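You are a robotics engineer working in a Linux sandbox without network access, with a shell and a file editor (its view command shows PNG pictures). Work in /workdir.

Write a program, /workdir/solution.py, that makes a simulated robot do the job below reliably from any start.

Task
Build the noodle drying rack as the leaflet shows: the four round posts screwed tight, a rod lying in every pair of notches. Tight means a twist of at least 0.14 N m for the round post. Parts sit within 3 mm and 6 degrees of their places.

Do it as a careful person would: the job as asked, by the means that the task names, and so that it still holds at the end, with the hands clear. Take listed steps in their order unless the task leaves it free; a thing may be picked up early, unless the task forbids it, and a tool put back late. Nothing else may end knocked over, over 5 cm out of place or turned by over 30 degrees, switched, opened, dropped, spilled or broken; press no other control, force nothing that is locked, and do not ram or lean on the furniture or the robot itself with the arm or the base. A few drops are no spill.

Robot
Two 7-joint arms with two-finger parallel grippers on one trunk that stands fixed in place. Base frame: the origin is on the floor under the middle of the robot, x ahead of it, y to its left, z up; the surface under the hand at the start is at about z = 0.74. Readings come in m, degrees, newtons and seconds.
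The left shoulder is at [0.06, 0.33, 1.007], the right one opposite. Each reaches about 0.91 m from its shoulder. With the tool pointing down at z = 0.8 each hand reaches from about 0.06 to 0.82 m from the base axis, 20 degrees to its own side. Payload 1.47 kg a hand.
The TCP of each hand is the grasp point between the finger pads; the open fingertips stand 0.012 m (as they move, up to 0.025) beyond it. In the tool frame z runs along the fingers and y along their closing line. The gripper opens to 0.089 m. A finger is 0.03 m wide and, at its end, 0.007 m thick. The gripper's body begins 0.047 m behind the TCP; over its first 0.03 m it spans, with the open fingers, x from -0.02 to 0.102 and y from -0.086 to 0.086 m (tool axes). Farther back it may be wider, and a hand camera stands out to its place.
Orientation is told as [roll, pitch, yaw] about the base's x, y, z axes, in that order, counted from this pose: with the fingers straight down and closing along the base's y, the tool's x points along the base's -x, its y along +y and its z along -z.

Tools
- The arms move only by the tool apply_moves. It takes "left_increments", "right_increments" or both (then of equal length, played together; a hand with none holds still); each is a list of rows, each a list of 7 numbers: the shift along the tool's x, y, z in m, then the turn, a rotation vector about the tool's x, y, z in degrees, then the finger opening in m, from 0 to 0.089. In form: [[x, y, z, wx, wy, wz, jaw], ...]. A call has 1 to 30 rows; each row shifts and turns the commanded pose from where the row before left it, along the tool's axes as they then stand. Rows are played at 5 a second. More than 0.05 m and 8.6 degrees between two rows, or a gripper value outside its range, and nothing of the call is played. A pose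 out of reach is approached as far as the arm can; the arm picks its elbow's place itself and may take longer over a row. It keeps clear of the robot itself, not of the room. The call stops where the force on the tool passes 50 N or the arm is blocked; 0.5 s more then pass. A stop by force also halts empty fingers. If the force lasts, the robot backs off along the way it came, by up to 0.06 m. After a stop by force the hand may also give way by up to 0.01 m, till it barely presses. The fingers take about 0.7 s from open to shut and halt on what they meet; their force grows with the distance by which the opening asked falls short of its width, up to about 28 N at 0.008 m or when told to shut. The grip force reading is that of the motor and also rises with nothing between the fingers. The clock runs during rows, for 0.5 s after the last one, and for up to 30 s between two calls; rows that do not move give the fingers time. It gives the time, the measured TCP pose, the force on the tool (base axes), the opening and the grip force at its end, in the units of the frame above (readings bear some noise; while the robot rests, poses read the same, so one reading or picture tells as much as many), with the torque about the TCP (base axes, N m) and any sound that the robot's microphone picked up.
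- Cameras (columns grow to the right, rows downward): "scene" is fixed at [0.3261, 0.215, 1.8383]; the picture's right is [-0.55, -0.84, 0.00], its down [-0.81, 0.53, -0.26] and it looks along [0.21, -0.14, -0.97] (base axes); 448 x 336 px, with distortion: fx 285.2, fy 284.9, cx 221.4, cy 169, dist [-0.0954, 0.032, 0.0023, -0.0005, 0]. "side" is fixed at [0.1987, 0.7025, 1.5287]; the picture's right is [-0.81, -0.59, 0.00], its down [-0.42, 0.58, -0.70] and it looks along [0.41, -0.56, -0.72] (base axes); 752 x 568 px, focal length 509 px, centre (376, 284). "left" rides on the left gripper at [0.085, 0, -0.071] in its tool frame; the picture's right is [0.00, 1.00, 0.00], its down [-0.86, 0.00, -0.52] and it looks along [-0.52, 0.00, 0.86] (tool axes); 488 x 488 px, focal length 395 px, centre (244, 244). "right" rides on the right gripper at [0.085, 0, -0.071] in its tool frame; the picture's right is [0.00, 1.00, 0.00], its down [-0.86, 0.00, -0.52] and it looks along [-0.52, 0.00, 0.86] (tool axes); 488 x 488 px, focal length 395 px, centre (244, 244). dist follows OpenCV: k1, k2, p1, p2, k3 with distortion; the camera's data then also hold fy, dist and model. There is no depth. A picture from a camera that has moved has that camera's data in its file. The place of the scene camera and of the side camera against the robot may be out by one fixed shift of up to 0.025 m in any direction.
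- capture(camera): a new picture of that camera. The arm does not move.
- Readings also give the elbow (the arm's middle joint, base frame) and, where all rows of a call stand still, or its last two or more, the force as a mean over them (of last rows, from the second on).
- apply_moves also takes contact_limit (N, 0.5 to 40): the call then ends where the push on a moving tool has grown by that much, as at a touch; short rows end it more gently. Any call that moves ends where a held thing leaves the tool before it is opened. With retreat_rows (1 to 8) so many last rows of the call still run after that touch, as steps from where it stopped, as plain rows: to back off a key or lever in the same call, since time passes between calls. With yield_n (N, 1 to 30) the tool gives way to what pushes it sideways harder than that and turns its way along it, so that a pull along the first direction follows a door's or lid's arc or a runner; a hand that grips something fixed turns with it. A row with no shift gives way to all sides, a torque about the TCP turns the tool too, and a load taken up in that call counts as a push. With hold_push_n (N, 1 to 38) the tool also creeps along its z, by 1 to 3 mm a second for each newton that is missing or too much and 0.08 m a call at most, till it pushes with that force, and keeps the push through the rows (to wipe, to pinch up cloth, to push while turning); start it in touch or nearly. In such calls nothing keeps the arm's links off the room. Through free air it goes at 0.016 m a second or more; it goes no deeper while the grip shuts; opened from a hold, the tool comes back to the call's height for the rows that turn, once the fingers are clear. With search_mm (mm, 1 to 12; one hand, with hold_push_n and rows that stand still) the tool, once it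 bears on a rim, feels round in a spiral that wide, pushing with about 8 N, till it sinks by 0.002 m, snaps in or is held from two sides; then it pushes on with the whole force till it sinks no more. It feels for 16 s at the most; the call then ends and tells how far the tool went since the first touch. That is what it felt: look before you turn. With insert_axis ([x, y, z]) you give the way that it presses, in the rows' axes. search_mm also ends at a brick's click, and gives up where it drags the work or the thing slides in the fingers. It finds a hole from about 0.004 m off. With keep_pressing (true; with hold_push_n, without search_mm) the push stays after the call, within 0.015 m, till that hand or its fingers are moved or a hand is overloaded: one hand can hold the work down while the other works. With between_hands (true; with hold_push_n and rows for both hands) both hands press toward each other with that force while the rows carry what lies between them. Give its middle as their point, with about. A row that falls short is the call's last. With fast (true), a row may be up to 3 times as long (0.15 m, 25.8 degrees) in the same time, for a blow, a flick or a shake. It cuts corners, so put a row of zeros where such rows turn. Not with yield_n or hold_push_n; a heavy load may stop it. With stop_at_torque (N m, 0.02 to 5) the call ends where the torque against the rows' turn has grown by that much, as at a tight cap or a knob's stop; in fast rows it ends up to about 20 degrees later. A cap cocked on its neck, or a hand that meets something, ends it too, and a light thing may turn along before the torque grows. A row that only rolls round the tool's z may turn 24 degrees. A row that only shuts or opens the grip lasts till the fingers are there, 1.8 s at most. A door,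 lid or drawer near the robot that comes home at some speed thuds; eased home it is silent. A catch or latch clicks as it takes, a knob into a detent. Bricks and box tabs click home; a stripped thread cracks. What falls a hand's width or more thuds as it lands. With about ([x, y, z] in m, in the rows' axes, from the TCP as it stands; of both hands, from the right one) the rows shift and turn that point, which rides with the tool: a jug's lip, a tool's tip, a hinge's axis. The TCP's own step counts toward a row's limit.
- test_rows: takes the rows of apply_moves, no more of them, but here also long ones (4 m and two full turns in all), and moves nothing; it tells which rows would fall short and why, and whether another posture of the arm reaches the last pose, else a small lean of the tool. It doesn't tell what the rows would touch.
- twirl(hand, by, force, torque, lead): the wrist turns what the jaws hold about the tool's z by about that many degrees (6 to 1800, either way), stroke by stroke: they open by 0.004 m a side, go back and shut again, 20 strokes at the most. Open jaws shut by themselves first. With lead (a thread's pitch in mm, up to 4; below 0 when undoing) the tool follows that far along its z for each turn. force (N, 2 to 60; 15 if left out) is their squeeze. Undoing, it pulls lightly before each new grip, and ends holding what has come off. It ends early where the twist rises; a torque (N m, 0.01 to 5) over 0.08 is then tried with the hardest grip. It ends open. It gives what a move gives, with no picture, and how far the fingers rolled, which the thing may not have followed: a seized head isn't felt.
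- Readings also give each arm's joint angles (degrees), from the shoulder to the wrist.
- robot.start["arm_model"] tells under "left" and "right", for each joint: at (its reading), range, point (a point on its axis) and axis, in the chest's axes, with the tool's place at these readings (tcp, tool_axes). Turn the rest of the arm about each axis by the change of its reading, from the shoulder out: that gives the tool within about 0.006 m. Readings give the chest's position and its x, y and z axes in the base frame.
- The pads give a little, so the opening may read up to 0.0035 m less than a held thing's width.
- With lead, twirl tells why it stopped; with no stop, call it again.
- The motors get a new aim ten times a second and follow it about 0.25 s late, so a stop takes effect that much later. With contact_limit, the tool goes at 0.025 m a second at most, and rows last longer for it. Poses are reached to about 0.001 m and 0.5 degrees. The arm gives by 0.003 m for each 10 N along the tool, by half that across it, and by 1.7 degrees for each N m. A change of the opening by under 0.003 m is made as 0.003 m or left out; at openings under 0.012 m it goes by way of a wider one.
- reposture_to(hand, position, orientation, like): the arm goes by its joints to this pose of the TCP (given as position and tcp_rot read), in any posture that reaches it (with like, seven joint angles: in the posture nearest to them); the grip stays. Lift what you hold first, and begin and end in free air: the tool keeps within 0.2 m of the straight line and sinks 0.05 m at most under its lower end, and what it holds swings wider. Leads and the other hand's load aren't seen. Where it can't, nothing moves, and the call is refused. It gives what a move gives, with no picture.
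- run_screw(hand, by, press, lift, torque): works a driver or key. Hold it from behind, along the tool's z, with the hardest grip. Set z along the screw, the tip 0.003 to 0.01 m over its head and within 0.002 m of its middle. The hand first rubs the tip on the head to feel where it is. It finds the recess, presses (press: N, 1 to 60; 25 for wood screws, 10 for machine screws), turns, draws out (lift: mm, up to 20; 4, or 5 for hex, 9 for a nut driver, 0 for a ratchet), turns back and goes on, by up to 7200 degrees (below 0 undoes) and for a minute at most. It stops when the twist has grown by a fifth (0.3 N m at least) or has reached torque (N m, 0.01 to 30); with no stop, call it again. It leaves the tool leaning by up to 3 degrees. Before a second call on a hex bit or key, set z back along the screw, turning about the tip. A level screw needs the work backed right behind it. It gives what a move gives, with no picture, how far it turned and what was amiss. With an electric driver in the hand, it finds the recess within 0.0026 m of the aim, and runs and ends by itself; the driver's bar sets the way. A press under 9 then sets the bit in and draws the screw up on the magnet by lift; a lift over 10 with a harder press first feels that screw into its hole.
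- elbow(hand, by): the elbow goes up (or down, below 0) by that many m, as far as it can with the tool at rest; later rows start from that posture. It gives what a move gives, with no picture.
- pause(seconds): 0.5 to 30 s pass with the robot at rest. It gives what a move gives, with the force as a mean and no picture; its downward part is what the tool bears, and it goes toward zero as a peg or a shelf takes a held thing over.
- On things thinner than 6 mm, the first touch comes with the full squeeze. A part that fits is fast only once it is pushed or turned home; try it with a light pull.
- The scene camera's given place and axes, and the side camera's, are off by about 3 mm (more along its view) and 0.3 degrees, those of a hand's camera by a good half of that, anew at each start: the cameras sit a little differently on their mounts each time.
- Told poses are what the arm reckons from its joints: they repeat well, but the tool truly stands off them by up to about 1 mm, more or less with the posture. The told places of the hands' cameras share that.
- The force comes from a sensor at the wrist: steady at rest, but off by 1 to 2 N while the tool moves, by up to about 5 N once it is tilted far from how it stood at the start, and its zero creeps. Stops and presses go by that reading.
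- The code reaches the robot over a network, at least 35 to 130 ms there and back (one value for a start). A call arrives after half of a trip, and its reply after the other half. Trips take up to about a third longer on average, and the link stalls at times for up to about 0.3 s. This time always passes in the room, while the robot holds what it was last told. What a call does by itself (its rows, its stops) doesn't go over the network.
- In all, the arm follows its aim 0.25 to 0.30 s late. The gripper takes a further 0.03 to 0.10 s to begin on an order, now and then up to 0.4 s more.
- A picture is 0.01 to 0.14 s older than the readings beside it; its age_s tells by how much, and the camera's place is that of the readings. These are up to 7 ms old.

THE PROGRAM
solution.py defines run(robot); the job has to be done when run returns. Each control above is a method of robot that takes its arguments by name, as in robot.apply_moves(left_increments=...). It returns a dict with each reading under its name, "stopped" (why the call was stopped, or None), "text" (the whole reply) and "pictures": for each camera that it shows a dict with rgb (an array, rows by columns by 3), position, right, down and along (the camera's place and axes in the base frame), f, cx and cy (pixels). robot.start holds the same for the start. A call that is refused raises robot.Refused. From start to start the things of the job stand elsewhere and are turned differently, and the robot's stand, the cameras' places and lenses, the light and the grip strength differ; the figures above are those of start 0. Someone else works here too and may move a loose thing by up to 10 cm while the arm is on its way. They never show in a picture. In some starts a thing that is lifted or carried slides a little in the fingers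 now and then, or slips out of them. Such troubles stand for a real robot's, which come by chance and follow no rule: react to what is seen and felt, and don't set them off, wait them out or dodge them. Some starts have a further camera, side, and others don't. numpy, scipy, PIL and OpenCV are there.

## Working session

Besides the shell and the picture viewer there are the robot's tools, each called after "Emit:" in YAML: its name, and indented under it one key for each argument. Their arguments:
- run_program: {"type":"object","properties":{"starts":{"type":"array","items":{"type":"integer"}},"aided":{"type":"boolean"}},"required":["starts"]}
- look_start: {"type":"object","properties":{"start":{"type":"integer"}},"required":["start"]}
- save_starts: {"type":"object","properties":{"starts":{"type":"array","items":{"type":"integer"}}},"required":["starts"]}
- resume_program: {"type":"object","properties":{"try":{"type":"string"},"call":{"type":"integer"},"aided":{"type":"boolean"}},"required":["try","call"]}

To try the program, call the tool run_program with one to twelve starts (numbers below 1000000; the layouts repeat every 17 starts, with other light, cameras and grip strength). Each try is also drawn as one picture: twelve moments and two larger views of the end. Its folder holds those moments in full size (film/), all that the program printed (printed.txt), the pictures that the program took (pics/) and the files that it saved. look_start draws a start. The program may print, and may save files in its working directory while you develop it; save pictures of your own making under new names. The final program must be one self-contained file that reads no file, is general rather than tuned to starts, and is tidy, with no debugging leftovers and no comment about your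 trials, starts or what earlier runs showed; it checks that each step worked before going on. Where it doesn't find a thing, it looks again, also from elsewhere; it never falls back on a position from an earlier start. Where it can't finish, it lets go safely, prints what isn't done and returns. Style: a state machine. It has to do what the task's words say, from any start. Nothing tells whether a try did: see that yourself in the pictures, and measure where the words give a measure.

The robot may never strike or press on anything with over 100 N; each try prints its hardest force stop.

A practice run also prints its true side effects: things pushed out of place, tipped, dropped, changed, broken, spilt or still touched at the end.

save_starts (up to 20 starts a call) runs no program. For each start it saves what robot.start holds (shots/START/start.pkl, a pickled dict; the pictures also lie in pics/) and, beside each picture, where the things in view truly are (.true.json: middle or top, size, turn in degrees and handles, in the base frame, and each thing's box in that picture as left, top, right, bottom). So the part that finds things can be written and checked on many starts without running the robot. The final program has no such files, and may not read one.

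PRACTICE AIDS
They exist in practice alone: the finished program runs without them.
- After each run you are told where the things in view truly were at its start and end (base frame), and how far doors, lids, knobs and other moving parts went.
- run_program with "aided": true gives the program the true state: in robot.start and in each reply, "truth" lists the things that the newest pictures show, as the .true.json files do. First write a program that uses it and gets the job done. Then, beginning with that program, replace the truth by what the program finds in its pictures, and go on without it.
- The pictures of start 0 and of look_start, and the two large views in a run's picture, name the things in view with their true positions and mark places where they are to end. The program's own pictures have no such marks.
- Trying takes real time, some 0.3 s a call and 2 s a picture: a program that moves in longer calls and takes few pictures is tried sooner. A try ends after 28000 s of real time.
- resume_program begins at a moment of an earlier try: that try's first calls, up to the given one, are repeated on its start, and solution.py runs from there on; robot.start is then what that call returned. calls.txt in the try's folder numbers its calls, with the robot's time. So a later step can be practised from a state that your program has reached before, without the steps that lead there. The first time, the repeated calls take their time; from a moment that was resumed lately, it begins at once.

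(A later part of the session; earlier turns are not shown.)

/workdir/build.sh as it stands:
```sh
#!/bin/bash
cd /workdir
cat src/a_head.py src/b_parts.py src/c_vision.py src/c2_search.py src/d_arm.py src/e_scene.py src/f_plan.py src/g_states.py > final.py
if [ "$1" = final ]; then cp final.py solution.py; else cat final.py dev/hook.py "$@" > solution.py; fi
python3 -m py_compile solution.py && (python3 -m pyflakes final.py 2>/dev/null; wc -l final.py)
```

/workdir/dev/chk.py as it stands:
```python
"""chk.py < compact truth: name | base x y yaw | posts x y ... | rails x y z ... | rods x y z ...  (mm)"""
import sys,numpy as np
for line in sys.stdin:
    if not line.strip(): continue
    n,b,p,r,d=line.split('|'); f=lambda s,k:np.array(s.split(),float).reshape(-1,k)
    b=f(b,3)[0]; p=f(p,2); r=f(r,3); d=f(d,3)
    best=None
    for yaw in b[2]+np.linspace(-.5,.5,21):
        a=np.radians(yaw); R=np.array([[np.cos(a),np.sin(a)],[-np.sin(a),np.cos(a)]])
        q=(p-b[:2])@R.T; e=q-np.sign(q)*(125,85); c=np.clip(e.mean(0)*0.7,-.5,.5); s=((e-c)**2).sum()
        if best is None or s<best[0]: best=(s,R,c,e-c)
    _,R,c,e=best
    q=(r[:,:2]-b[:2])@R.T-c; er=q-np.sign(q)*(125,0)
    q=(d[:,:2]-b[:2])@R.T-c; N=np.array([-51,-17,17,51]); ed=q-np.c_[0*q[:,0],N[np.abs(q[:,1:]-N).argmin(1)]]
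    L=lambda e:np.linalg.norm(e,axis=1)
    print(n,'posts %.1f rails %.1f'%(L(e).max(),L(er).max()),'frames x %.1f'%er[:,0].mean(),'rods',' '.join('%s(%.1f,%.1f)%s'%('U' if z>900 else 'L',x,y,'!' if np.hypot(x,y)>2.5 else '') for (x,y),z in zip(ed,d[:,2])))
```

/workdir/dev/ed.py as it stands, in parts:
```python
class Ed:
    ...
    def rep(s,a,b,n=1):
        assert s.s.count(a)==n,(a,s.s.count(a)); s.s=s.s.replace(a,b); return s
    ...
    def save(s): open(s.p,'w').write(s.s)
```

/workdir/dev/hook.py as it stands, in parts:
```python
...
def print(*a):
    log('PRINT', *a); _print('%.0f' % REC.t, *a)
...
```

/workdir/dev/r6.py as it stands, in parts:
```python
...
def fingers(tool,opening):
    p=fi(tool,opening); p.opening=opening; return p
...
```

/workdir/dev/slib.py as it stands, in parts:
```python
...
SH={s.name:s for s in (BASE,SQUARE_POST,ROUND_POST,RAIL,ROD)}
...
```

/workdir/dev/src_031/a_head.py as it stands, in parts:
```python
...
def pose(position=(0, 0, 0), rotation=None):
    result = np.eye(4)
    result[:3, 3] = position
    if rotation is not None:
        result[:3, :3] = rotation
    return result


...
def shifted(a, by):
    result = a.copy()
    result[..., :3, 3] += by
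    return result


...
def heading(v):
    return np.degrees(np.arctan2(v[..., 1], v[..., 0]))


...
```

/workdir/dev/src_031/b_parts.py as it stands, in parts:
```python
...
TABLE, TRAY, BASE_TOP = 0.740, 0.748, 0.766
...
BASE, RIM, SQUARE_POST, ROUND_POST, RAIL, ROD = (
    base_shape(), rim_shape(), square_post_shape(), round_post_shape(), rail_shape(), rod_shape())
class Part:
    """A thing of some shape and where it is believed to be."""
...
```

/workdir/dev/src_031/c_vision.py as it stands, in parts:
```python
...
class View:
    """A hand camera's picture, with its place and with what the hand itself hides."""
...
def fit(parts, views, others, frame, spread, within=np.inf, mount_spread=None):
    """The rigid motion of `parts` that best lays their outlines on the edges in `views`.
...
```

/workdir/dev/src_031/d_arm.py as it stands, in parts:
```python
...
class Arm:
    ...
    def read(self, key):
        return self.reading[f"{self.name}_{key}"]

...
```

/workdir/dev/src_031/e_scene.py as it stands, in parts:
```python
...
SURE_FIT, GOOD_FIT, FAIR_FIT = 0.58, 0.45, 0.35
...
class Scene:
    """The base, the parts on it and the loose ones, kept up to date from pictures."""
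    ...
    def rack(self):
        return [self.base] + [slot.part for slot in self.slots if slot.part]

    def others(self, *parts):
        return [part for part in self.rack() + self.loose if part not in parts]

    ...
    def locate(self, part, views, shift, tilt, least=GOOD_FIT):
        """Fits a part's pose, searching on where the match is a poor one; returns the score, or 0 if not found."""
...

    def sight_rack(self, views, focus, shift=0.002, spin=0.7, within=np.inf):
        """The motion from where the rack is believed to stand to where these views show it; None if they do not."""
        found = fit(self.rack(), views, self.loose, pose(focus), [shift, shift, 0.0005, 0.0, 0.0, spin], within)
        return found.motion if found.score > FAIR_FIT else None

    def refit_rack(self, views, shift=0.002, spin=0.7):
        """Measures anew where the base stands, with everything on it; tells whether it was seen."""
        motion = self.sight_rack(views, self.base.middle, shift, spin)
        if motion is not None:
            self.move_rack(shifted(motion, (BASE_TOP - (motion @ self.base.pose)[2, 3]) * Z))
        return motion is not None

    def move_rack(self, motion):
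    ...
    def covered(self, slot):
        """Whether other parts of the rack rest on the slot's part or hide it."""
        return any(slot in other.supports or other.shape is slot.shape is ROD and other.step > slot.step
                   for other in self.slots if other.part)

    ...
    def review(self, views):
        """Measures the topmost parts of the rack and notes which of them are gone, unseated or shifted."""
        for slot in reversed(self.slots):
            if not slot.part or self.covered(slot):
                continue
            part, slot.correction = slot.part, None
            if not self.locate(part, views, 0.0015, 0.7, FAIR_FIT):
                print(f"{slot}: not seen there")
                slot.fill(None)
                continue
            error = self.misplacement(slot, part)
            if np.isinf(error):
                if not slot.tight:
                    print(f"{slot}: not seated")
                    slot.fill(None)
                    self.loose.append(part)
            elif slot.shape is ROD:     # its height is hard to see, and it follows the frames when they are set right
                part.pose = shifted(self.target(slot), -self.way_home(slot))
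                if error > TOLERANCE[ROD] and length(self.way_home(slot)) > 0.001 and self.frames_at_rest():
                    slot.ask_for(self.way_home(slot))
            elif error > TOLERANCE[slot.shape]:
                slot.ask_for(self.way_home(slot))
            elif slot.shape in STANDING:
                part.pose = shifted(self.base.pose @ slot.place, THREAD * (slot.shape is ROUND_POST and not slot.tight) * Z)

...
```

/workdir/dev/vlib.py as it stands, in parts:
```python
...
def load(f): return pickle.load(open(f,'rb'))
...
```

```bash
cd /workdir; cat src/f_plan.py
```

```text
# ---------------------------------------------------------------- planning

PAD = 0.011             # how far the fingertips reach past the line along which they hold a part
SHORT_PAD = 0.0065      # the same for a rod that is to be laid on the table
SHALLOW_PAD = -0.0035   # and for a part that is only tipped or swept
NARROW = 0.0065         # the least by which the fingers open wider than a part
ROOMY, TIGHT = 0.003, 0.0005        # the clearance that is wanted round the hand, and the least that will do
LIFT = 0.035            # the straight way up that frees a part from what holds it
HOVER = 0.07            # the height over a part from which the hand takes a look at it
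TIPPING = 55.0
STROKE_STEP = 8
TILTS = (0, 8, -8, 15, -15, 22, -22, 30, -30, 38, -38, 46, -46)

# How a part is held: its width, the opening to approach with, places along it to hold it by (best first), further ones
# for laying it aside, the steps in which the fingers can go round it, and the turns that leave it looking the same.
Handling = namedtuple("Handling", "width opening holds spare_holds roll_step symmetries")
Plan = namedtuple("Plan", "arm part grip opening goal cost")


def symmetries(roll_step, flips):
    return np.array([pose(rotation=turn(X, flip) @ turn(Z, roll)) for flip in flips for roll in range(0, 360, roll_step)])


def on_axis(*heights, x=0.0):
    return [(x, 0.0, z) for z in heights]


POST_HOLDS = on_axis(POST - 0.016, POST - 0.028, POST - 0.042)
HANDLING = {
    SQUARE_POST: Handling(0.022, 0.037, POST_HOLDS, on_axis(0.035, 0.016), 90, symmetries(90, [0])),
    ROUND_POST: Handling(0.022, 0.037, POST_HOLDS, on_axis(0.035, 0.016), 15, symmetries(15, [0])),
    RAIL: Handling(0.022, 0.035, on_axis(0, 0.034, -0.034, x=0.0125), on_axis(0.06, -0.06, 0.085, -0.085, x=0.0125),
                   90, symmetries(360, [0, 180])),
    ROD: Handling(0.012, 0.021, on_axis(0, 0.025, -0.025, 0.05, -0.05, 0.075, -0.075), on_axis(0.1, -0.1, 0.125, -0.125),
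                  15, symmetries(15, [0, 180]))}


def grasps(scene, part, pad=PAD, anywhere=False):
    """Tool poses that hold the part with the fingertips clear of the ground, and a cost for each."""
    handling = HANDLING[part.shape]
    first_roll = heading(part.pose[2, :2]) + 90.0 if handling.roll_step < 90 else 0.0
    tools, costs = [], []
    for roll in range(0, 360, handling.roll_step):
        closing = part.pose[:3, :3] @ toward(first_roll + roll)
        if abs(closing[2]) > (0.3 if handling.roll_step < 90 else 0.72):
            continue
        for tilt, (rank, hold) in itertools.product(TILTS, enumerate(handling.holds + anywhere * handling.spare_holds)):
            along = turn(closing, tilt) @ unit(closing * closing[2] - Z)
            tool = pose(carried(part.pose, hold) - (finger_tip(0.0) - pad) * along,
                        np.column_stack([np.cross(closing, along), closing, along]))
            back = max(0.002 - scene.headroom(tool, handling.opening), 0.0) / max(-along[2], 0.1)
            slant = abs(along @ part.pose[:3, 2])
            if (pad - back) * np.sqrt(max(1 - slant ** 2, 0.0)) + 0.015 * slant > min(pad - 0.001, 0.004) and back < 0.015:
                tools.append(shifted(tool, -back * along))
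                costs.append(0.3 * rank + 30.0 * back)
    return np.reshape(tools, (-1, 4, 4)), np.array(costs)


def strain(arm, tools):
    return np.maximum(arm.effort(tools), arm.effort(shifted(tools, LIFT * Z)))


def poised(tool, height=LIFT):
    """The pose at this height over `tool` from which the fingers slide onto a part, even if they close on a slant."""
    return shifted(tool, height * Z - LIFT * tool[2, 1] * tool[:3, 1])


def access(scene, arm, tool, opening, obstacles):
    """The clearance of a hand on its way to `tool` and straight up from there."""
    way = [shifted(tool, height * Z) for height in (0.0, 0.02, 0.045, HOVER)]
    way += [poised(tool), poised(tool, HOVER)] if abs(tool[2, 1]) > 0.1 else []
    return min(scene.clearance(arm, step, opening, obstacles) for step in way)


def lies_under(part, balls, within=np.inf):
    """Whether any of the balls, but for those of pins and studs, is over the part and `within` that height of it."""
    own = part.balls()[:, None]
    rise = balls[:, 2] - own[..., 2]
    over = length(own[..., :2] - balls[:, :2]) < own[..., 3] + balls[:, 3] - 0.004
    return np.any(over & (rise > 0.008) & (rise < within) & (balls[:, 3] > 0.004))


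def way_out(scene, arm, tool, opening, obstacles, load=None):
    """The level shift, mostly none at all, after which the hand can go straight up; None if it is shut in."""
    def room(step):
        return scene.clearance(arm, step, opening, obstacles, load)

    least = min(room(tool) - 0.001, TIGHT)
    backward = heading(arm.wrist(tool) - (carried(tool, load.middle) if load else tool[:3, 3]))
    heights = np.arange(0.015, obstacles[:, 2].max() + 0.1 - tool[2, 3], 0.015)
    for distance, slant in [(0.0, 0), *itertools.product((0.03, 0.06, 0.1, 0.15, 0.22, 0.3), (0, 40, -40))]:
        way = distance * toward(backward + slant)
        steps = [share * way for share in np.linspace(1.0, 0.0, int(distance / 0.015), endpoint=False)]
        if (not distance or np.isfinite(arm.effort(shifted(tool, way)))) and all(
                room(shifted(tool, step)) > least for step in [way + height * Z for height in heights] + steps):
            return way
    return None


def room_to_pick(scene, arm, part, tool, obstacles, lifting=True):
    """The room round the hand and the opening that gives it; between close neighbours the fingers open less."""
    handling, ways = HANDLING[part.shape], []
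    for opening in (handling.opening, handling.width + NARROW):
        ways.append((min(access(scene, arm, tool, opening, obstacles), (opening - handling.width) / 2,
                         hand_gap(hand_boxes(opening)[10:], tool, part.balls())), opening))
        if not -0.005 < ways[0][0] < ROOMY:
            break
    room, opening = max(ways)
    load = Part(part.shape, inverse(tool) @ part.pose) if lifting else None
    if room > TIGHT and (lifting and lies_under(part, obstacles, LIFT + 0.02)
                         or way_out(scene, arm, shifted(tool, LIFT * Z), opening, obstacles, load) is None):
        return -1.0, opening
    return room, opening


def can_grip(scene, arms, part, room, pad=PAD, at=None):
    """Whether some arm can pick the part up with this much room, from where it is or from where the part `at` is."""
    tools, obstacles = grasps(scene, at or part, pad, anywhere=True)[0], scene.obstacles(part)
    return any(room_to_pick(scene, arm, at or part, tool, obstacles)[0] > room
               for arm in arms for tool in tools[np.isfinite(strain(arm, tools))])


def released(tool, shape):
    """The pose that lets go of a part without the lower finger sinking."""
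    handling = HANDLING[shape]
    return shifted(tool, abs(tool[2, 1]) * (handling.opening - handling.width) / 2 * Z)


def plans(scene, arms, parts, goals, lifting=True, **manner):
    """Ways to bring one of `parts` to one of the poses `goals`, roomy and easy ones first."""
    tables, totals = [], []
    for part in parts:
        tools, costs = grasps(scene, part, **manner)
        apart = max(outside_base(scene.base.pose, part.balls()[:, :3]).min(), 0.0)      # the rack soon shuts in near parts
        for order, arm in enumerate(arms):
            cost = costs + strain(arm, tools) + scene.misgiving(tools) + 0.3 * order + 1.5 * apart + 25.0 * min(apart, 0.12)
            picks = tools[np.isfinite(cost)]
            places = goals @ (inverse(part.pose) @ picks)[:, None]
            total = cost[np.isfinite(cost), None] + strain(arm, places) + scene.misgiving(places)
            tables += [(arm, part, picks, places, *index) for index in np.argwhere(np.isfinite(total))]
            totals += total[np.isfinite(total)].tolist()
    obstacles = {part: scene.obstacles(part) for part in parts}

    @functools.lru_cache(maxsize=None)
    def room_at(arm, part, tool):
        return room_to_pick(scene, arm, part, np.frombuffer(tool).reshape(4, 4), obstacles[part], lifting)

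    order, tight = np.argsort(totals), []
    for index in order:
        arm, part, picks, places, pick, place = tables[index]
        room, opening = room_at(arm, part, picks[pick].tobytes())
        if room > TIGHT:
            letting_go = released(places[pick, place], part.shape)
            room = min(room, access(scene, arm, letting_go, HANDLING[part.shape].opening, obstacles[part]))
            plan = Plan(arm, part, inverse(picks[pick]) @ part.pose, opening, goals[place], totals[index])
            if room > ROOMY and opening == HANDLING[part.shape].opening:
                yield plan
            elif room > TIGHT:
                tight.append(plan)
            if tight and totals[index] > tight[0].cost + 2.0:
                yield tight.pop(0)
    yield from tight


def resting_places(scene, part, rotation, near, aloof=False):
    """Poses of the part, with these axes or turned about the vertical, on bare level ground; nearest first.

    If `aloof`, places that are far from other parts and neither near the base nor behind it come first.
    """
    space, places = scene.open_space(part), []
    spots = Survey.grid[::12, ::12].reshape(-1, 2)
    remote = np.maximum(np.min([length(spots - shoulder[:2]) for shoulder in SHOULDERS.values()], 0) - 0.68, 0.0)
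    for angle in range(0, 360, 30):
        axes = turn(Z, angle) @ rotation
        footprint = np.pad(spots, ((0, 0), (0, 1)))[:, None] + part.shape.balls[:, :3] @ axes.T
        room = space[Ground.cells(footprint)].min(1)
        costs = length(spots - near[:2]) + (3.0 + 9.0 * aloof) * remote - 8.0 * np.minimum(room, 0.075 if aloof else 0.05)
        for reach in (0.0, 0.15) if aloof else ():
            costs -= 6.0 * np.minimum(outside_base(scene.base.pose, footprint - reach * X).min(1), 0.09)
        for spot, cost in zip(spots[room > 0.022], costs[room > 0.022]):
            height = scene.height(np.append(spot, 0.0)) - np.min(part.shape.edges[:, 0] @ axes[2])
            places.append((cost, pose([*spot, height], axes)))
    return [place for _, place in sorted(places, key=lambda entry: entry[0])]


def detours(scene, arms, part, goals=None, clear_of=None):
    """Ways to put a part on a bare spot from where it can go to one of `goals`, or else out of the way (of `clear_of`).

    A rail that lies on its side is tipped up, or else taken to where there is room for that.
    """
    variants = HANDLING[part.shape].symmetries[::max(1, 90 // HANDLING[part.shape].roll_step // 2)]
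    rest = np.eye(3) if part.pose[2, 2] > 0.9 and part.shape in STANDING and goals is None else LYING
    if part.shape is RAIL and rail_roll(part.pose) > 60.0:
        rest = LYING @ turn(Z, 90.0 * round(rail_roll(part.pose) / 90.0))
        places = resting_places(scene, part, rest @ turn(Z, -TIPPING), part.middle, aloof=goals is None)[:400:2]
        if places:
            yield from plans(scene, arms, [part], (np.array(places)[:, None] @ variants).reshape(-1, 4, 4), pad=SHALLOW_PAD)
        goals = None
    pad = SHORT_PAD if part.shape is ROD else PAD
    if not can_grip(scene, arms, part, TIGHT, pad):
        return
    near = part.middle if goals is None else (part.middle + scene.base.middle) / 2
    places = (place for place in resting_places(scene, part, rest, near, aloof=goals is None)
              if not clear_of or overlap(Part(part.shape, place), clear_of) < -0.09)
    for place in itertools.islice(places, 0, 420, 7):
        start, part.pose = part.pose, place
        useful = goals is None or next(plans(scene, arms, [part], goals), None)
        part.pose = start
        if useful:
            yield from itertools.islice(plans(scene, arms, [part], place @ variants, pad=pad, anywhere=True), 2)


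def blockers(scene, arms, parts):
    """The movable parts that keep the hand from `parts`, each with the one it shuts in; those at the freest grasp first."""
    ranked = []
    for part, arm in itertools.product(parts, arms):
        neighbours = [other for other in scene.loose + scene.free_rods() if other is not part and overlap(part, other) > -0.16]
        fixed, opening = scene.obstacles(part, *neighbours), HANDLING[part.shape].opening
        tools, costs = grasps(scene, part, anywhere=True)
        costs = costs + strain(arm, tools)
        feasible = np.argsort(costs)[:np.isfinite(costs).sum()]
        for index in feasible[::1 + len(feasible) // 100]:
            if access(scene, arm, tools[index], opening, fixed) > ROOMY:
                group = [other for other in neighbours if lies_under(part, other.balls())
                         or access(scene, arm, tools[index], opening, other.balls()) < ROOMY]
                ranked += [(len(group) + 0.3 * costs[index], other, part) for other in group]
    return list(dict.fromkeys(entry[1:] for entry in sorted(ranked, key=lambda entry: entry[0])))


def sweeps(scene, arms, part, where):
    """The poses a little to the side of `where` at which the lying part could be gripped."""
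    for distance in (0.012, -0.012, 0.018, -0.018):
        moved = Part(part.shape, shifted(where, distance * unit(np.cross(Z, where[:3, 2]))))
        if scene.part_clearance(moved, scene.obstacles(part)) > -0.003 and can_grip(scene, arms, part, TIGHT, at=moved):
            yield moved.pose


def nudges(scene, arms, parts):
    """Ways to sweep parts that lie too close to a ledge or a neighbour away from it, between the open fingers."""
    for part in parts:
        if abs(part.pose[2, 2]) < 0.5 and not can_grip(scene, arms, part, TIGHT):
            for goal in sweeps(scene, arms, part, part.pose):
                yield from plans(scene, arms, [part], goal[None], lifting=False, pad=SHALLOW_PAD, anywhere=True)


def shoving_tools(scene, part, way):
    """Tool poses with the closed fingertips behind the lying part, low enough to push it the whole `way`."""
    ahead, aside = unit(way), unit(np.cross(Z, way))
    points = carried(part.pose, part.shape.edges[:, 0])
    behind = part.middle + (np.min((points - part.middle) @ ahead) - 0.008) * ahead
    core = np.array([[*behind + distance * ahead, 0.0] for distance in np.arange(-0.02, 0.02, 0.003)])
    for spin, sideways, forward, offset in itertools.product(range(0, 360, 90), (0, 12, -12, 24, -24, 34, -34, 44, -44),
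                                                             (0, 15, 30), (0.0, 0.004, -0.004, 0.008, -0.008)):
        rotation = hand_rotation(heading(ahead) + spin, sideways * aside + forward * ahead)
        tips = behind + offset * aside - np.abs(ahead @ rotation[:, :2]) @ (0.015, 0.007) * ahead
        tool = pose(tips - finger_tip(0.0) * rotation[:, 2], rotation)
        tool[2, 3] += max(0.002 - min(scene.headroom(shifted(tool, share * way), 0.0) for share in np.linspace(0, 1, 5)), -0.003)
        miss = hand_gap(hand_boxes(0.0)[:4], shifted(tool, 0.02 * ahead), core)
        if miss < 0.003:
            yield tool, 100.0 * abs(offset) + 500.0 * miss


def shoves(scene, arms, parts):
    """Ways to push parts that lie where they cannot be gripped along their length, to where they can be gripped or swept."""
    for part in parts:
        if abs(part.pose[2, 2]) > 0.2 or can_grip(scene, arms, part, ROOMY):
            continue
        obstacles, axis, open_ways = scene.obstacles(part), unit(part.pose[:3, 2] * (1, 1, 0)), {-1, 1}
        for distance, sign in itertools.product(np.arange(0.03, 0.3, 0.02), (-1, 1)):
            way = sign * distance * axis
            moved = Part(part.shape, shifted(part.pose, way))
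            if moved.middle[0] < scene.ground.edge + 0.05 or scene.part_clearance(moved, obstacles) < -0.005:
                open_ways.discard(sign)
            if sign not in open_ways or not can_grip(scene, arms, part, TIGHT, SHALLOW_PAD, at=moved):
                continue
            if not can_grip(scene, arms, part, ROOMY, at=moved) and next(sweeps(scene, arms, part, moved.pose), None) is None:
                continue
            open_ways.discard(sign)
            options = [(cost + strain(arm, np.array([tool, shifted(tool, way)])).max() + scene.misgiving(tool), arm, tool)
                       for tool, cost in shoving_tools(scene, part, way) for arm in arms]
            for room, (cost, arm, tool) in itertools.product((ROOMY, 3 * TIGHT), sorted(options, key=lambda option: option[0])):
                if np.isfinite(cost) and all(access(scene, arm, shifted(tool, share * way), 0.0, obstacles) > room
                                             for share in np.linspace(0.0, 1.0, 9)):
                    yield Plan(arm, part, inverse(tool) @ part.pose, 0.0, moved.pose, cost)


def come_to_rest(shape, where):
    """Where a part ends up that is let go at this pose: a rail that leans on an edge falls over."""
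    if shape is not RAIL:
        return where
    corners = carried(where, RAIL.edges[:, 0])
    fall = rail_roll(where) - 90.0 * np.floor((rail_roll(where) + 10.0) / 90.0)
    return turned(where, corners[corners[:, 2].argmin()], unit(np.cross(where[:3, 0], Z)), fall)


def sag_room(scene, arm, tools, obstacles):
    """The gap that the held part keeps at these tool poses even if it slides and tips."""
    return min(scene.part_clearance(Part(arm.load.shape, tool @ arm.load.pose), obstacles, sagging=True) for tool in tools)


def route(scene, arm, goal, step):
    """Poses from here to `goal`, by the lowest way over the things in between."""
    start, obstacles = arm.aim, scene.obstacles()
    opening = round(arm.read("width"), 3)
    wanted = min(0.015, *(scene.clearance(arm, end, opening, obstacles, arm.load) - 0.002 for end in (start, goal)))
    heights = np.arange(max(start[2, 3], goal[2, 3]), max(start[2, 3], goal[2, 3], 1.19) + 0.01, 0.025)
    ways = [way_out(scene, arm, end, opening, obstacles, arm.load) for end in (start, goal)]
    out, back = ([shifted(end, way)] if np.any(way) else [] for end, way in zip((start, goal), ways))
    best, least_lack = None, np.inf
    for height in heights if arm.load else (0.0, *heights):
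        gates = (out or [start]) + (back or [goal])
        corners = out + [shifted(gate, (height - gate[2, 3]) * Z) for gate in gates if height > gate[2, 3] + 0.002] + back
        poses = arm.path([corner for corner in corners for _ in range(2)] + [goal], step, 7.5)
        poses = [arm.within_reach(tool) for tool in poses[:-1]] + [goal]
        lack = max(wanted - min(scene.clearance(arm, tool, opening, obstacles, arm.load) for tool in poses), 0.0)
        if arm.load:
            level = [tool for tool in poses if tool[2, 3] > height - 0.003]
            lack += 0.1 * max(0.003 - sag_room(scene, arm, level, obstacles), 0.0)
        if lack < least_lack - 0.0005 or lack == 0.0:
            best, least_lack = poses, lack
        if lack == 0.0:
            break
    return best


def lookout(scene, arm, slot, place, other_side):
    """The lowest safe tool pose beside the way down to `place` from which the camera sees past the held part.

    The part is not held nearer to the table's edge than it has to be.
    """
    ahead, aside = unit(place[:3, :2].T * (1, 1, 0))
    spots = [shifted(place, distance * ahead + side * aside)
             for distance in {ROD: [0.06], RAIL: [0.03]}.get(slot.shape, [0.0, 0.03]) for side in (-0.04, 0.04)]
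    risks = np.array([arm.stretch(spot) / 10 + max(scene.ground.edge + 0.13 - spot[0, 3], 0.0) for spot in spots])
    options = itertools.product(slot.entry + np.arange(0.035, 0.22, 0.01), zip(-risks if other_side else risks, spots))
    obstacles, opening = scene.obstacles(), round(arm.read("width"), 3)
    best, best_room = None, -np.inf
    for height, (_, spot) in sorted(options, key=lambda option: option[0] + option[1][0]):
        tools = [arm.within_reach(shifted(tool, height * Z)) for tool in (spot, place)]
        room = min(sag_room(scene, arm, tools, obstacles), *(scene.clearance(arm, tool, opening, obstacles) for tool in tools))
        if room > best_room:
            best, best_room = tools[0], room
        if room > 0.004:
            break
    return best


def strokes(scene, arm, post):
    """The tool poses of the longest easy stroke that screws the standing round post down."""
    hold, obstacles = carried(post.pose, POST_HOLDS[0]), scene.obstacles(post)
    opening, outward = HANDLING[ROUND_POST].opening, arm.bearing(hold)
    best, best_merit = [], -np.inf
    for lean in TILTS[:1] + TILTS[1::2]:
        rotation = hand_rotation(180.0 + outward, lean * toward(outward))
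        middle = pose(hold - (finger_tip(0.0) - PAD) * rotation[:, 2], rotation)

        def usable(tool):
            return np.isfinite(arm.effort(shifted(tool, 0.015 * Z))) and scene.clearance(arm, tool, opening, obstacles) > ROOMY

        halves = [list(itertools.takewhile(usable, (turned(middle, hold, Z, way * angle) for angle in range(first, 101, STROKE_STEP))))
                  for way, first in ((1, 0), (-1, STROKE_STEP))]
        stroke = halves[0][::-1] + halves[1] if halves[0] else []
        if len(stroke) > 3 and len(stroke) - 0.45 * lean > best_merit:
            best, best_merit = stroke, len(stroke) - 0.45 * lean
    return best


PUSH_OPENING = 0.07
Push = namedtuple("Push", "arm tools base")


def awkwardness(scene, arms, bases):
    """For each pose of the base, how hard its top places are for the arms that have the parts at hand."""
    total = np.zeros(len(bases))
    for slot in scene.slots[10:]:
        tools, costs = grasps(scene, Part(slot.shape, scene.base.pose @ slot.place))
        tools = bases[:, None] @ (inverse(scene.base.pose) @ tools[costs < 0.2])
        total += np.minimum(strain(scene.supplier(arms, slot.shape), tools).min(1), 25.0)
    return total


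def base_room(scene, base):
    """The margin that the base at this pose keeps from the table's edge, the trays and loose parts."""
    rim = carried(base, BASE.edges[:, 0])
    parts = np.vstack([part.balls() for part in scene.loose] + [[0, 0, 0, 0]])
    return min(rim[:, 0].min() - scene.ground.edge + 0.015, scene.ground.room[Ground.cells(rim)].min() - 0.012,
               np.min(outside_base(base, parts[:, :3]) - parts[:, 3]) - 0.025)


def pushes(scene, arms):
    """Ways to slide the base, with two fingertips on one side, to where the rack is easier to build."""
    base, slides = scene.base.pose, []
    room = min(base_room(scene, base) - 0.001, 0.0)
    for side, slant, distance, spin in itertools.product(range(4), (-18, -9, 0, 9, 18), np.arange(0.02, 0.13, 0.01),
                                                         (-14, -7, 0, 7, 14)):
        depth, width = np.roll(BASE_HALF, side)
        inward, along = base[:3, :3] @ toward(90 * side), base[:3, :3] @ toward(90 * side + 90)
        # where on that side a push gives this motion, for a plate that rubs evenly all over
        offset = -(0.1 ** 2 * np.radians(spin) / distance + depth * toward(slant)[1]) / toward(slant)[0]
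        steps = [turned(shifted(base, share * distance * turn(Z, slant + share * spin / 2) @ inward),
                        base[:3, 3] + share * distance * turn(Z, slant + share * spin / 2) @ inward, Z, share * spin)
                 for share in np.linspace(0.0, 1.0, 5)]
        if abs(offset) < width - 0.055 and all(base_room(scene, step) > room for step in steps[:0:-1]):
            slides.append((base[:3, 3] - depth * inward + offset * along, inward, steps, 10 * distance + 0.03 * abs(spin)))
    costs = awkwardness(scene, arms, np.array([slide[2][-1] for slide in slides] + [base]))
    costs[:-1] += [slide[3] + 5.0 for slide in slides]
    obstacles = scene.obstacles(scene.base)
    for index in itertools.takewhile(lambda index: index < len(slides), np.argsort(costs)):
        contact, inward, steps, _ = slides[index]
        for lean, arm, flip in itertools.product((0, 10, 18, 25, 32, 38), arms, (0, 180)):
            rotation = hand_rotation(heading(inward) + flip, -lean * inward)
            low = max(scene.height(contact - 0.03 * inward), TABLE) + 0.006
            corner = contact - (BASE_TOP - low) * (np.tan(np.radians(lean)) * inward + Z)
            tool = pose(corner - finger_tip(PUSH_OPENING) * rotation[:, 2] - 0.015 * (turn(np.cross(Z, inward), lean) @ inward),
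                        rotation)
            tools = [shifted(tool, -0.014 * inward)] + [step @ inverse(base) @ tool for step in steps]
            if np.isfinite(strain(arm, np.array(tools))).all() and access(scene, arm, tools[0], PUSH_OPENING, obstacles) > 0.004 \
                    and all(hand_gap(hand_boxes(PUSH_OPENING), tool, obstacles) > 0.004 for tool in tools):
                yield Push(arm, tools, steps[-1])
                break
```

```bash
cd /workdir; cat dev/slib.py; python3 dev/chk.py < dev/truths.txt; cat /tmp/r6.txt
```

```text
exec(open('/workdir/dev/vlib.py').read())
SH={s.name:s for s in (BASE,SQUARE_POST,ROUND_POST,RAIL,ROD)}
class FakeRobot: start={'left_width':0.089,'right_width':0.089,'left_tcp_rot':[0,0,0],'right_tcp_rot':[0,0,0],'left_position':[.4,.1,1.1],'right_position':[.4,-.1,1.1]}
arms=[Arm(FakeRobot,'right'),Arm(FakeRobot,'left')]
def saved_scene(name):
    d=load(f'/workdir/dev/sc_{name}.pkl'); sc=Scene(); sc.base=Part(BASE,d['base']); sc.loose=[Part(SH[n],p) for n,p in d['loose']]; sc.holders=d['holders']
    sc.ground=Ground.__new__(Ground); sc.ground.__dict__=d['ground']
    for s,(p,t) in zip(sc.slots,d['slots']):
        if p: s.part=Part(SH[p[0]],p[1]); s.tight=t
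    return sc
def scene_of(s):
    b,L,h,g=load('/workdir/dev/scenes.pkl')[s]; sc=Scene(); sc.base=Part(BASE,b); sc.loose=[Part(SH[n],p) for n,p in L]; sc.holders=h
    sc.ground=Ground.__new__(Ground); sc.ground.__dict__=g; return sc
def plot(sc,f='v/a.png',extra=()):
    S=4; h=sc.ground.heights
    im=np.dstack([np.where(h>0.75,60,np.where(h>0.741,150,200))]*3).astype(np.uint8); im=cv2.resize(im,None,fx=2,fy=2,interpolation=cv2.INTER_NEAREST)
    px=lambda p:(int((p[1]+0.76)/0.001),int((p[0]-0.24)/0.001))
    cv2.polylines(im,[np.array([px(carried(sc.base.pose,(x*.15,y*.11,0))) for x,y in ((1,1),(1,-1),(-1,-1),(-1,1))])],True,(0,0,0))
    cv2.line(im,px((sc.ground.edge,-1)),px((sc.ground.edge,1)),(255,0,0))
    for b in sc.holders: cv2.circle(im,px(b),int(b[3]*1000),(255,255,0),1)
    for p in sc.others(sc.base)+list(extra):
        for b in p.balls(): cv2.circle(im,px(b),int(b[3]*1000),(0,0,255) if p in sc.loose else (0,160,0) if p in extra else (0,90,160),1)
    if os.path.exists(f): os.remove(f)
    cv2.imwrite(f,im[::-1,::-1])
def stock_case(name):
    d=load(f'/workdir/dev/ts_{name}.pkl'); sc=Scene(); sc.base=Part(BASE,d['base']); sc.loose=[Part(SH[n],p) for n,p in d['loose']]; sc.holders=d['holders']
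    if d['ground']: sc.ground=Ground.__new__(Ground); sc.ground.__dict__=d['ground']
    for s,(p,t) in zip(sc.slots,d['slots']):
        if p: s.part=Part(SH[p[0]],p[1]); s.tight=t
    return sc,[View({**p,'rgb':cv2.imdecode(p['rgb'],1)},[fingers(t,w)],c,m,b) for p,t,w,c,m,b in d['views']]
031_start135 posts 0.6 rails 1.1 frames x -0.2 rods U(-0.1,-1.1) U(-1.0,-0.8) U(-0.9,-0.3) U(-1.6,-0.9) L(-0.3,-0.1) L(0.0,-0.6) L(-0.7,-1.2)
031_start136 posts 0.4 rails 1.7 frames x 0.4 rods U(-0.5,1.8) U(-0.4,2.0) U(-1.3,2.2)! U(-0.3,1.2) L(1.5,1.7) L(0.6,1.9) L(0.7,1.1)
037_start140 posts 0.5 rails 1.5 frames x -0.5 rods U(0.3,2.2) U(0.8,1.2) U(0.2,1.2) U(0.7,1.2) L(-0.7,0.2) L(-0.2,1.2) L(0.2,1.2)
037_start3071 posts 0.7 rails 2.0 frames x 0.9 rods U(0.9,0.5) U(-0.2,0.6) U(-0.4,0.7) U(0.4,-0.3) L(0.9,1.5) L(-0.2,0.6) L(0.7,1.6)
037_start3095 posts 0.7 rails 1.2 frames x 0.5 rods U(0.4,-0.6) U(0.2,-1.1) U(0.9,-1.4) U(0.7,-1.8) L(0.6,-1.6) L(0.2,-1.1) L(-0.0,-1.6)
037_start3060 posts 0.4 rails 1.7 frames x 0.3 rods U(0.4,0.8) U(-0.5,-0.0) U(-0.5,0.1) U(0.6,0.2) L(-0.5,0.8) L(0.5,0.9) L(-1.4,0.3)
037_start3074 posts 0.5 rails 1.5 frames x 1.1 rods U(2.1,-0.5) U(2.7,-1.4)! U(1.5,-0.1) U(2.1,0.1) L(1.3,0.6) L(0.9,0.8) L(1.5,-0.1)
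037_start3052 posts 0.6 rails 2.0 frames x 0.6 rods U(0.7,0.3) U(1.7,-0.1) U(0.4,1.2) U(1.4,0.8) L(-0.1,-0.9) L(-0.2,-0.4) L(1.6,0.4)
037_start147 posts 0.4 rails 1.5 frames x 0.0 rods U(0.1,0.7) U(-0.0,-0.2) U(-0.1,-1.1) U(-1.0,1.0) L(-0.9,1.8) L(0.1,0.8) L(-2.0,1.0)
037_start148 posts 0.8 rails 1.2 frames x 0.7 rods U(1.6,-0.7) U(0.6,-0.4) U(0.6,-0.1) U(0.7,0.1) L(-0.2,1.5) L(-0.3,0.7) L(-0.4,-0.0)
037_start149 posts 0.5 rails 1.8 frames x 0.2 rods U(-0.3,1.2) U(0.2,1.2) U(-0.2,1.2) U(-0.7,0.2) L(-0.3,1.2) L(0.2,0.2) L(-1.2,1.2)
037_start150 posts 0.3 rails 1.6 frames x 0.2 rods U(2.1,-0.3) U(1.7,-0.2) U(1.3,-0.0) U(0.9,0.1) L(0.1,-0.2) L(1.7,-0.2) L(-0.7,0.1)
037_start151 posts 0.6 rails 1.3 frames x 0.3 rods U(-1.7,0.8) U(-1.4,1.0) U(-1.0,1.3) U(-0.7,1.5) L(2.2,0.3) L(0.5,-0.2) L(-0.2,0.2)
037_start152 posts 0.5 rails 1.4 frames x -0.3 rods U(-0.4,0.1) U(0.9,0.6) U(0.5,-1.1) U(-0.1,-0.9) L(-0.4,0.1) L(-1.1,0.3) L(-0.6,-0.3)
031_start136 7 938 938 False
037_start140 8 873 873 False
031_start135 6 837 837 False
037_start3071 9 996 996 False
037_start3095 8 904 904 False
037_start3060 5 743 743 False
037_start3074 6 793 793 False
```

```bash
cd /workdir; cat > dev/r7.py <<'EOF'
"""estimators of rod offsets against truth"""
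import sys,glob
exec(open('/workdir/dev/slib.py').read())
def case(d,ground):
    sc=Scene(); sc.base=Part(BASE,d['base'].copy()); sc.loose=[Part(SH[n],p) for n,p in d['loose']]; sc.holders=d['holders']
    for s,(p,t) in zip(sc.slots,d['slots']):
        if p: s.part=Part(SH[p[0]],p[1].copy()); s.tight=t
    return sc
def views_of(d): return [View({**p,'rgb':cv2.imdecode(p['rgb'],1)},[fingers(t,w)],c,m,b) for p,t,w,c,m,b in d['views']]
T={}
for line in open('/workdir/dev/truths.txt'):
    n,b,p,r,d=line.split('|'); f=lambda s,k:np.array(s.split(),float).reshape(-1,k)
    b=f(b,3)[0]; p=f(p,2); r=f(r,3); d=f(d,3); best=None
    for yaw in b[2]+np.linspace(-.5,.5,21):
        a=np.radians(yaw); R=np.array([[np.cos(a),np.sin(a)],[-np.sin(a),np.cos(a)]])
        q=(p-b[:2])@R.T; e=q-np.sign(q)*(125,85); c=np.clip(e.mean(0)*0.7,-.5,.5); s=((e-c)**2).sum()
        if best is None or s<best[0]: best=(s,R,c)
    T[n]=(b[:2]+best[2]@best[1],best[1],r,d)
for f in sorted(glob.glob('/workdir/dev/in_*.pkl')):
    n=f.split('in_')[1][:-4]
    if len(sys.argv)>1 and n not in sys.argv[1:]: continue
    d=load(f)[-1]; V=views_of(d); b,R,rails,rods=T[n]
    sc=case(d,None); sc.refit_rack(V)
    tops=[s for s in sc.slots if s.step==7]
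    for s in tops: sc.locate(s.part,V,0.0015,0.7,FAIR_FIT)
    ax=sc.base.pose[:2,:2]
    # truth offsets of upper rods, in room axes
    up=rods[rods[:,2]>900][:,:2].mean(0)-b
    mid=np.mean([s.part.middle for s in tops],0)
    out=[]
    for name,parts in (('all',None),('base',[sc.base]),('base+sq',[sc.base]+[s.part for s in sc.slots[:4]])):
        if parts is None: B=sc.base.pose
        else:
            r=fit(parts,V,sc.others(*parts),pose(sc.base.middle),[0.002,0.002,0.0005,0,0,0.7]); B=r.motion@sc.base.pose
        e=((mid-B[:3,3])[:2]*1000-up)@ax
        out.append('%s (%5.1f,%5.1f)'%(name,*e))
    print('%-14s'%n,V[0].camera,'yaw %4d'%heading(ax[:,0]),'true (%5.1f,%5.1f)'%tuple(up@ax),*out,'abs base err',np.round(B[:2,3]*1000-b,1),'z %.1f %.1f'%((B[2,3]-BASE_TOP)*1000,mid[2]*1000-994),flush=True)
EOF
python3 dev/r7.py
```

```text
031_start135   left yaw   -9 true (  0.9,  0.8) all ( -0.7, -0.9) base ( -1.1, -0.7) base+sq ( -0.7, -0.8) abs base err [ 2.4 -0.3] z 0.4 0.2
031_start136   left yaw   95 true (  0.6, -1.8) all (  0.2,  1.6) base (  0.5,  0.3) base+sq (  0.3,  0.4) abs base err [1.2 0.7] z -0.4 -0.3
037_start140   left yaw    0 true (  0.5,  1.4) all (  0.2, -1.1) base (  0.2, -0.7) base+sq (  0.3, -0.5) abs base err [0.5 0.9] z -0.1 -0.2
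037_start3052  left yaw   -9 true (  1.1,  0.5) all ( -0.5, -0.1) base ( -0.3, -0.1) base+sq ( -0.5, -0.1) abs base err [ 0.6 -0.8] z 0.1 0.2
037_start3060  left yaw   95 true ( -0.0, -0.2) all (  0.4,  0.4) base (  0.1,  0.2) base+sq (  0.3,  0.0) abs base err [ 0.4 -0.2] z 0.5 0.3
037_start3071  left yaw   93 true ( -0.2, -0.4) all (  0.7,  0.4) base (  0.5, -0.8) base+sq (  0.5, -0.5) abs base err [0.2 0.9] z -0.4 -0.2
037_start3074  left yaw   95 true ( -2.1,  0.5) all (  1.0, -0.1) base (  0.1, -0.2) base+sq (  0.1, -0.1) abs base err [-1. -1.] z 0.3 1.3
037_start3095  left yaw  169 true (  0.6, -1.2) all ( -0.8,  1.5) base ( -0.7,  0.4) base+sq ( -0.5,  0.5) abs base err [0.5 0.4] z 0.0 0.7
```

```bash
cd /workdir; while pgrep -f dev/r6.py >/dev/null; do sleep 10; done; cat /tmp/r6.txt
```

```text
031_start136 7 938 938 False
037_start140 8 873 873 False
031_start135 6 837 837 False
037_start3071 9 996 996 False
037_start3095 8 904 904 False
037_start3060 5 743 743 False
037_start3074 6 793 793 False
037_start3052 9 999 999 False
037_start147 5 783 783 False
037_start149 6 802 802 False
037_start148 6 881 881 False
037_start150 6 802 802 False
037_start152 6 836 836 False
037_start151 5 789 789 False
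```

```bash
cd /workdir; python3 dev/r7.py 037_start147 037_start148 037_start149 037_start150 037_start151 037_start152 & 
cat > dev/r8.py <<'EOF'
import sys,glob
src=open('/workdir/dev/r7.py').read().split("T={}")[0]; exec(src)
for f in sorted(glob.glob('/workdir/dev/in_*.pkl')):
    n=f.split('in_')[1][:-4]; out=[]
    for d in load(f):
        V=views_of(d); sc=case(d,None); sc.refit_rack(V)
        foot=[sc.base]+[s.part for s in sc.slots[:4]]
        r=fit(foot,V,sc.others(*foot),pose(sc.base.middle),[0.001,0.001,0.0005,0,0,0.3])
        e=(r.motion@sc.base.pose-sc.base.pose)[:3,3]@sc.base.pose[:3,:3]*1000
        out.append('%d:(%.1f,%.1f|%.2f° %.2f)'%(len(sc.rack()),e[0],e[1],heading(r.motion[:3,0]),r.score))
    print(n,*out,flush=True)
EOF
python3 dev/r8.py; wait
```

```text
037_start147   left yaw   93 true (  0.2, -0.1) all ( -0.1,  0.5) base ( -1.0,  0.4) base+sq ( -0.3,  0.4) abs base err [-0.4  2.6] z -0.1 0.1
037_start148   left yaw   96 true ( -0.9,  0.3) all (  0.4,  0.2) base ( -1.6,  0.1) base+sq ( -0.1,  0.1) abs base err [-0.6  0.3] z -0.1 0.1
031_start135 11:(-0.8,0.3|-0.13° 0.52) 15:(0.2,-1.1|0.11° 0.78) 15:(0.1,-0.7|0.05° 0.77) 17:(0.0,-0.9|0.05° 0.78) 21:(-0.1,0.2|-0.25° 0.50) 21:(-0.0,-0.1|-0.22° 0.55)
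037_start149   left yaw   89 true (  0.3, -0.9) all ( -0.1,  0.7) base (  0.3, -0.2) base+sq ( -0.2, -0.2) abs base err [-0.7  0.7] z 0.1 -0.2
037_start150   left yaw   94 true ( -1.5,  0.1) all (  0.5, -0.2) base (  0.0, -0.8) base+sq (  0.2, -0.7) abs base err [-0.6 -0.6] z -0.5 0.1
037_start151   left yaw   97 true (  1.2, -1.2) all ( -0.2,  0.8) base ( -0.3,  0.2) base+sq ( -0.5,  0.2) abs base err [1.1 0.5] z -0.0 0.7
031_start136 11:(0.0,1.1|0.00° 0.70) 11:(0.1,1.2|-0.02° 0.70) 15:(0.0,0.4|0.05° 0.73) 15:(0.1,0.4|0.06° 0.73) 17:(0.2,0.5|0.03° 0.73) 17:(0.2,0.5|0.02° 0.73) 21:(-0.0,1.2|0.10° 0.70)
037_start152   left yaw   -7 true ( -0.2,  0.3) all (  0.4, -0.3) base (  0.9, -0.0) base+sq (  0.7, -0.1) abs base err [ 0.5 -0.4] z -0.4 -0.5
037_start140 11:(-0.1,-0.3|-0.05° 0.77) 12:(-0.3,-0.4|-0.12° 0.78) 15:(-0.4,-0.3|-0.16° 0.73) 15:(-0.4,-0.5|-0.12° 0.74) 15:(0.0,-0.3|-0.10° 0.76) 15:(0.1,-0.3|-0.09° 0.75) 17:(0.2,-0.4|-0.10° 0.70) 21:(-0.1,-0.6|0.03° 0.76)
037_start147 11:(0.0,0.0|-0.11° 0.80) 15:(-0.1,0.8|0.10° 0.75) 15:(0.1,0.6|0.05° 0.79) 17:(-0.1,0.6|0.11° 0.76) 21:(0.2,0.1|0.02° 0.79)
037_start148 11:(0.2,0.3|0.02° 0.65) 15:(-0.1,0.5|0.08° 0.67) 15:(0.5,0.4|0.16° 0.67) 15:(0.3,0.3|0.22° 0.66) 17:(-0.0,0.1|0.04° 0.66) 21:(0.5,0.1|0.19° 0.68)
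037_start149 11:(-0.2,0.2|0.06° 0.77) 11:(-0.2,0.2|0.10° 0.75) 15:(-0.3,0.3|0.17° 0.75) 15:(-0.1,0.2|0.12° 0.74) 17:(0.1,0.5|0.19° 0.74) 21:(0.1,0.9|0.22° 0.73)
037_start150 11:(0.1,0.6|0.07° 0.68) 15:(0.3,0.5|0.10° 0.72) 17:(0.3,0.3|0.13° 0.70) 17:(0.1,0.5|0.04° 0.76) 17:(0.1,0.3|0.08° 0.75) 21:(0.3,0.5|0.05° 0.75)
037_start151 11:(-0.5,0.7|0.11° 0.62) 15:(0.3,0.4|0.10° 0.75) 15:(0.6,0.2|0.12° 0.65) 17:(0.3,0.3|0.05° 0.75) 21:(0.3,0.6|0.24° 0.65)
037_start152 11:(-1.0,0.7|0.05° 0.67) 12:(0.2,-0.4|-0.32° 0.71) 15:(0.2,-0.7|-0.08° 0.71) 15:(-0.1,-0.2|0.03° 0.68) 17:(0.2,-0.8|0.07° 0.74) 21:(-0.3,-0.2|0.05° 0.71)
037_start3052 11:(-0.3,0.3|0.08° 0.60) 11:(-0.3,0.3|0.03° 0.68) 12:(-0.1,-0.1|-0.20° 0.68) 12:(-0.1,-0.1|-0.37° 0.71) 15:(0.3,-0.3|-0.13° 0.72) 15:(-0.0,-0.3|-0.10° 0.63) 17:(-0.2,-0.1|-0.07° 0.70) 17:(-0.0,-0.2|-0.18° 0.72) 21:(0.0,0.0|-0.08° 0.65)
037_start3060 11:(0.1,0.7|-0.08° 0.70) 15:(-0.1,0.6|0.09° 0.61) 15:(0.2,0.6|0.08° 0.63) 17:(0.3,0.7|0.01° 0.66) 21:(0.1,0.4|0.07° 0.72)
037_start3071 11:(-0.2,0.7|-0.06° 0.80) 15:(0.1,0.4|0.08° 0.78) 15:(0.3,0.5|0.08° 0.81) 16:(0.2,0.8|0.14° 0.81) 16:(0.3,0.7|0.11° 0.82) 16:(0.3,0.7|0.11° 0.81) 17:(0.4,0.4|0.06° 0.78) 20:(0.2,0.4|0.03° 0.77) 21:(0.3,0.9|0.02° 0.75)
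037_start3074 11:(0.3,-0.3|0.02° 0.65) 15:(0.1,0.4|0.08° 0.74) 15:(0.6,0.5|0.10° 0.75) 17:(0.6,0.3|0.13° 0.74) 17:(0.5,0.2|0.05° 0.73) 21:(0.9,-0.0|0.40° 0.65)
037_start3095 11:(-0.1,0.0|0.02° 0.71) 12:(-0.5,0.6|-0.32° 0.77) 15:(-0.6,1.0|-0.12° 0.76) 15:(-0.6,0.7|-0.11° 0.76) 15:(-0.6,1.0|-0.11° 0.75) 17:(-0.8,0.8|-0.16° 0.76) 17:(-0.5,0.8|-0.08° 0.76) 21:(-0.3,0.9|-0.02° 0.75)
```

```bash
cd /workdir; cat dev/ed.py; python3 - <<'EOF'
exec(open('dev/ed.py').read())
e=Ed('e_scene')
e.rep('''    def sight_rack(self, views, focus, shift=0.002, spin=0.7, within=np.inf):
        """The motion from where the rack is believed to stand to where these views show it; None if they do not."""
        found = fit(self.rack(), views, self.loose, pose(focus), [shift, shift, 0.0005, 0.0, 0.0, spin], within)
        return found.motion if found.score > FAIR_FIT else None
''','''    def sight_rack(self, views, focus, shift=0.002, spin=0.7, within=np.inf):
        """The motion from where the rack is believed to stand to where these views show it; None if they do not."""
        found = fit(self.rack(), views, self.loose, pose(focus), [shift, shift, 0.0005, 0.0, 0.0, spin], within)
        return found.motion if found.score > FAIR_FIT else None

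    def refit_foot(self, views):
        """Measures the base with its own posts alone, since the frames above may lean a little."""
        foot = [self.base] + [slot.part for slot in self.slots if slot.shape is SQUARE_POST and slot.part and self.covered(slot)]
        found = fit(foot, views, self.others(*foot), pose(self.base.middle), [0.001, 0.001, 0.0005, 0.0, 0.0, 0.3])
        for part in foot if found.score > GOOD_FIT else ():
            part.pose = shifted(found.motion, -found.motion[2, 3] * Z) @ part.pose
''')
e.rep('''        """Measures the topmost parts of the rack and notes which of them are gone, unseated or shifted."""
''','''        """Measures the topmost parts of the rack and notes which of them are gone, unseated or shifted."""
        self.refit_foot(views)
''')
e.save()
EOF
./build.sh; cat > dev/r9.py <<'EOF'
import sys,glob,io,contextlib
src=open('/workdir/dev/r7.py').read().split("T={}")[0]; exec(src)
for f in sorted(glob.glob('/workdir/dev/in_*.pkl'))[int(sys.argv[1])::2]:
    n=f.split('in_')[1][:-4]; out=[]
    for d in load(f):
        V=views_of(d); res=[]
        for new in (0,1):
            sc=case(d,None)
            if not new: sc.refit_foot=lambda v:None
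            sc.refit_rack(V); buf=io.StringIO()
            with contextlib.redirect_stdout(buf): sc.review(V)
            res.append(''.join(s.shape.name[:3]+' ' for s in sc.slots if s.correction is not None)+'!'*buf.getvalue().count('\n'))
        out.append('%d:[%s|%s]'%(len(sc.rack()),*res))
    print(n,*out,'z %.4f'%sc.base.pose[2,3],flush=True)
EOF
python3 dev/r9.py 0 & python3 dev/r9.py 1; wait
```

```text
class Ed:
    def __init__(s,name): s.p=f'/workdir/src/{name}.py'; s.s=open(s.p).read()
    def rep(s,a,b,n=1):
        assert s.s.count(a)==n,(a,s.s.count(a)); s.s=s.s.replace(a,b); return s
    def between(s,a,b,new):
        i=s.s.index(a); j=s.s.index(b,i); s.s=s.s[:i]+new+s.s[j:]; return s
    def save(s): open(s.p,'w').write(s.s)
2258 final.py
031_start136 11:[rod |rod ] 11:[|] 15:[rod rod |rod rod ] 15:[|] 17:[|] 17:[|] 21:[|rod ] z 0.7660
031_start135 11:[|] 15:[rod rod rod |rod rod rod ] 15:[|] 17:[|] 20:[!|!] 21:[|] z 0.7660
037_start147 11:[|] 15:[rod |rod rod ] 15:[|] 17:[|rod ] 21:[|] z 0.7660
037_start140 11:[|] 12:[|] 15:[rou |rod rod rod ] 15:[rod rod rod rod |rod rod rod rod ] 15:[|] 15:[|] 17:[|] 21:[|] z 0.7660
037_start149 10:[!|!] 11:[|] 15:[rod rod rod rod |rod rod rod rod ] 15:[|] 17:[|] 21:[|] z 0.7660
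037_start148 11:[|] 15:[rod rod rod |rod rod rod rod ] 15:[rod |] 15:[|] 17:[|] 21:[|] z 0.7660
037_start151 11:[|] 15:[rod rod rod |rod rod ] 15:[|rod ] 17:[|rod ] 21:[|] z 0.7660
037_start150 11:[|] 15:[|rod ] 17:[rod |rod ] 17:[rod |rod ] 17:[|] 21:[|] z 0.7660
037_start3052 10:[!|!] 11:[|] 11:[!|!] 12:[|] 15:[rod rod rod rod |rod rod rod rod ] 15:[|] 17:[rod |rod ] 17:[|] 21:[|] z 0.7660
037_start152 11:[|rod rod ] 12:[|] 15:[rod rod rod |rod rod rod ] 15:[|] 17:[|] 21:[|] z 0.7660
037_start3060 11:[|] 15:[rod |rod rod rod ] 15:[|rod ] 17:[|] 21:[|] z 0.7660
037_start3071 11:[|rod ] 15:[rod rod rod rod |rod rod rod rod ] 15:[|] 16:[|] 16:[|] 16:[|] 17:[|] 20:[|] 21:[|] z 0.7660
037_start3074 11:[|] 15:[rod |rod ] 15:[|] 17:[rod |] 17:[|] 21:[|rod rod rod ] z 0.7660
037_start3095 11:[|] 12:[|] 15:[rod rod |rod rod rod ] 15:[|rod ] 15:[|rod ] 17:[rod |rod ] 17:[|] 21:[|] z 0.7660
```

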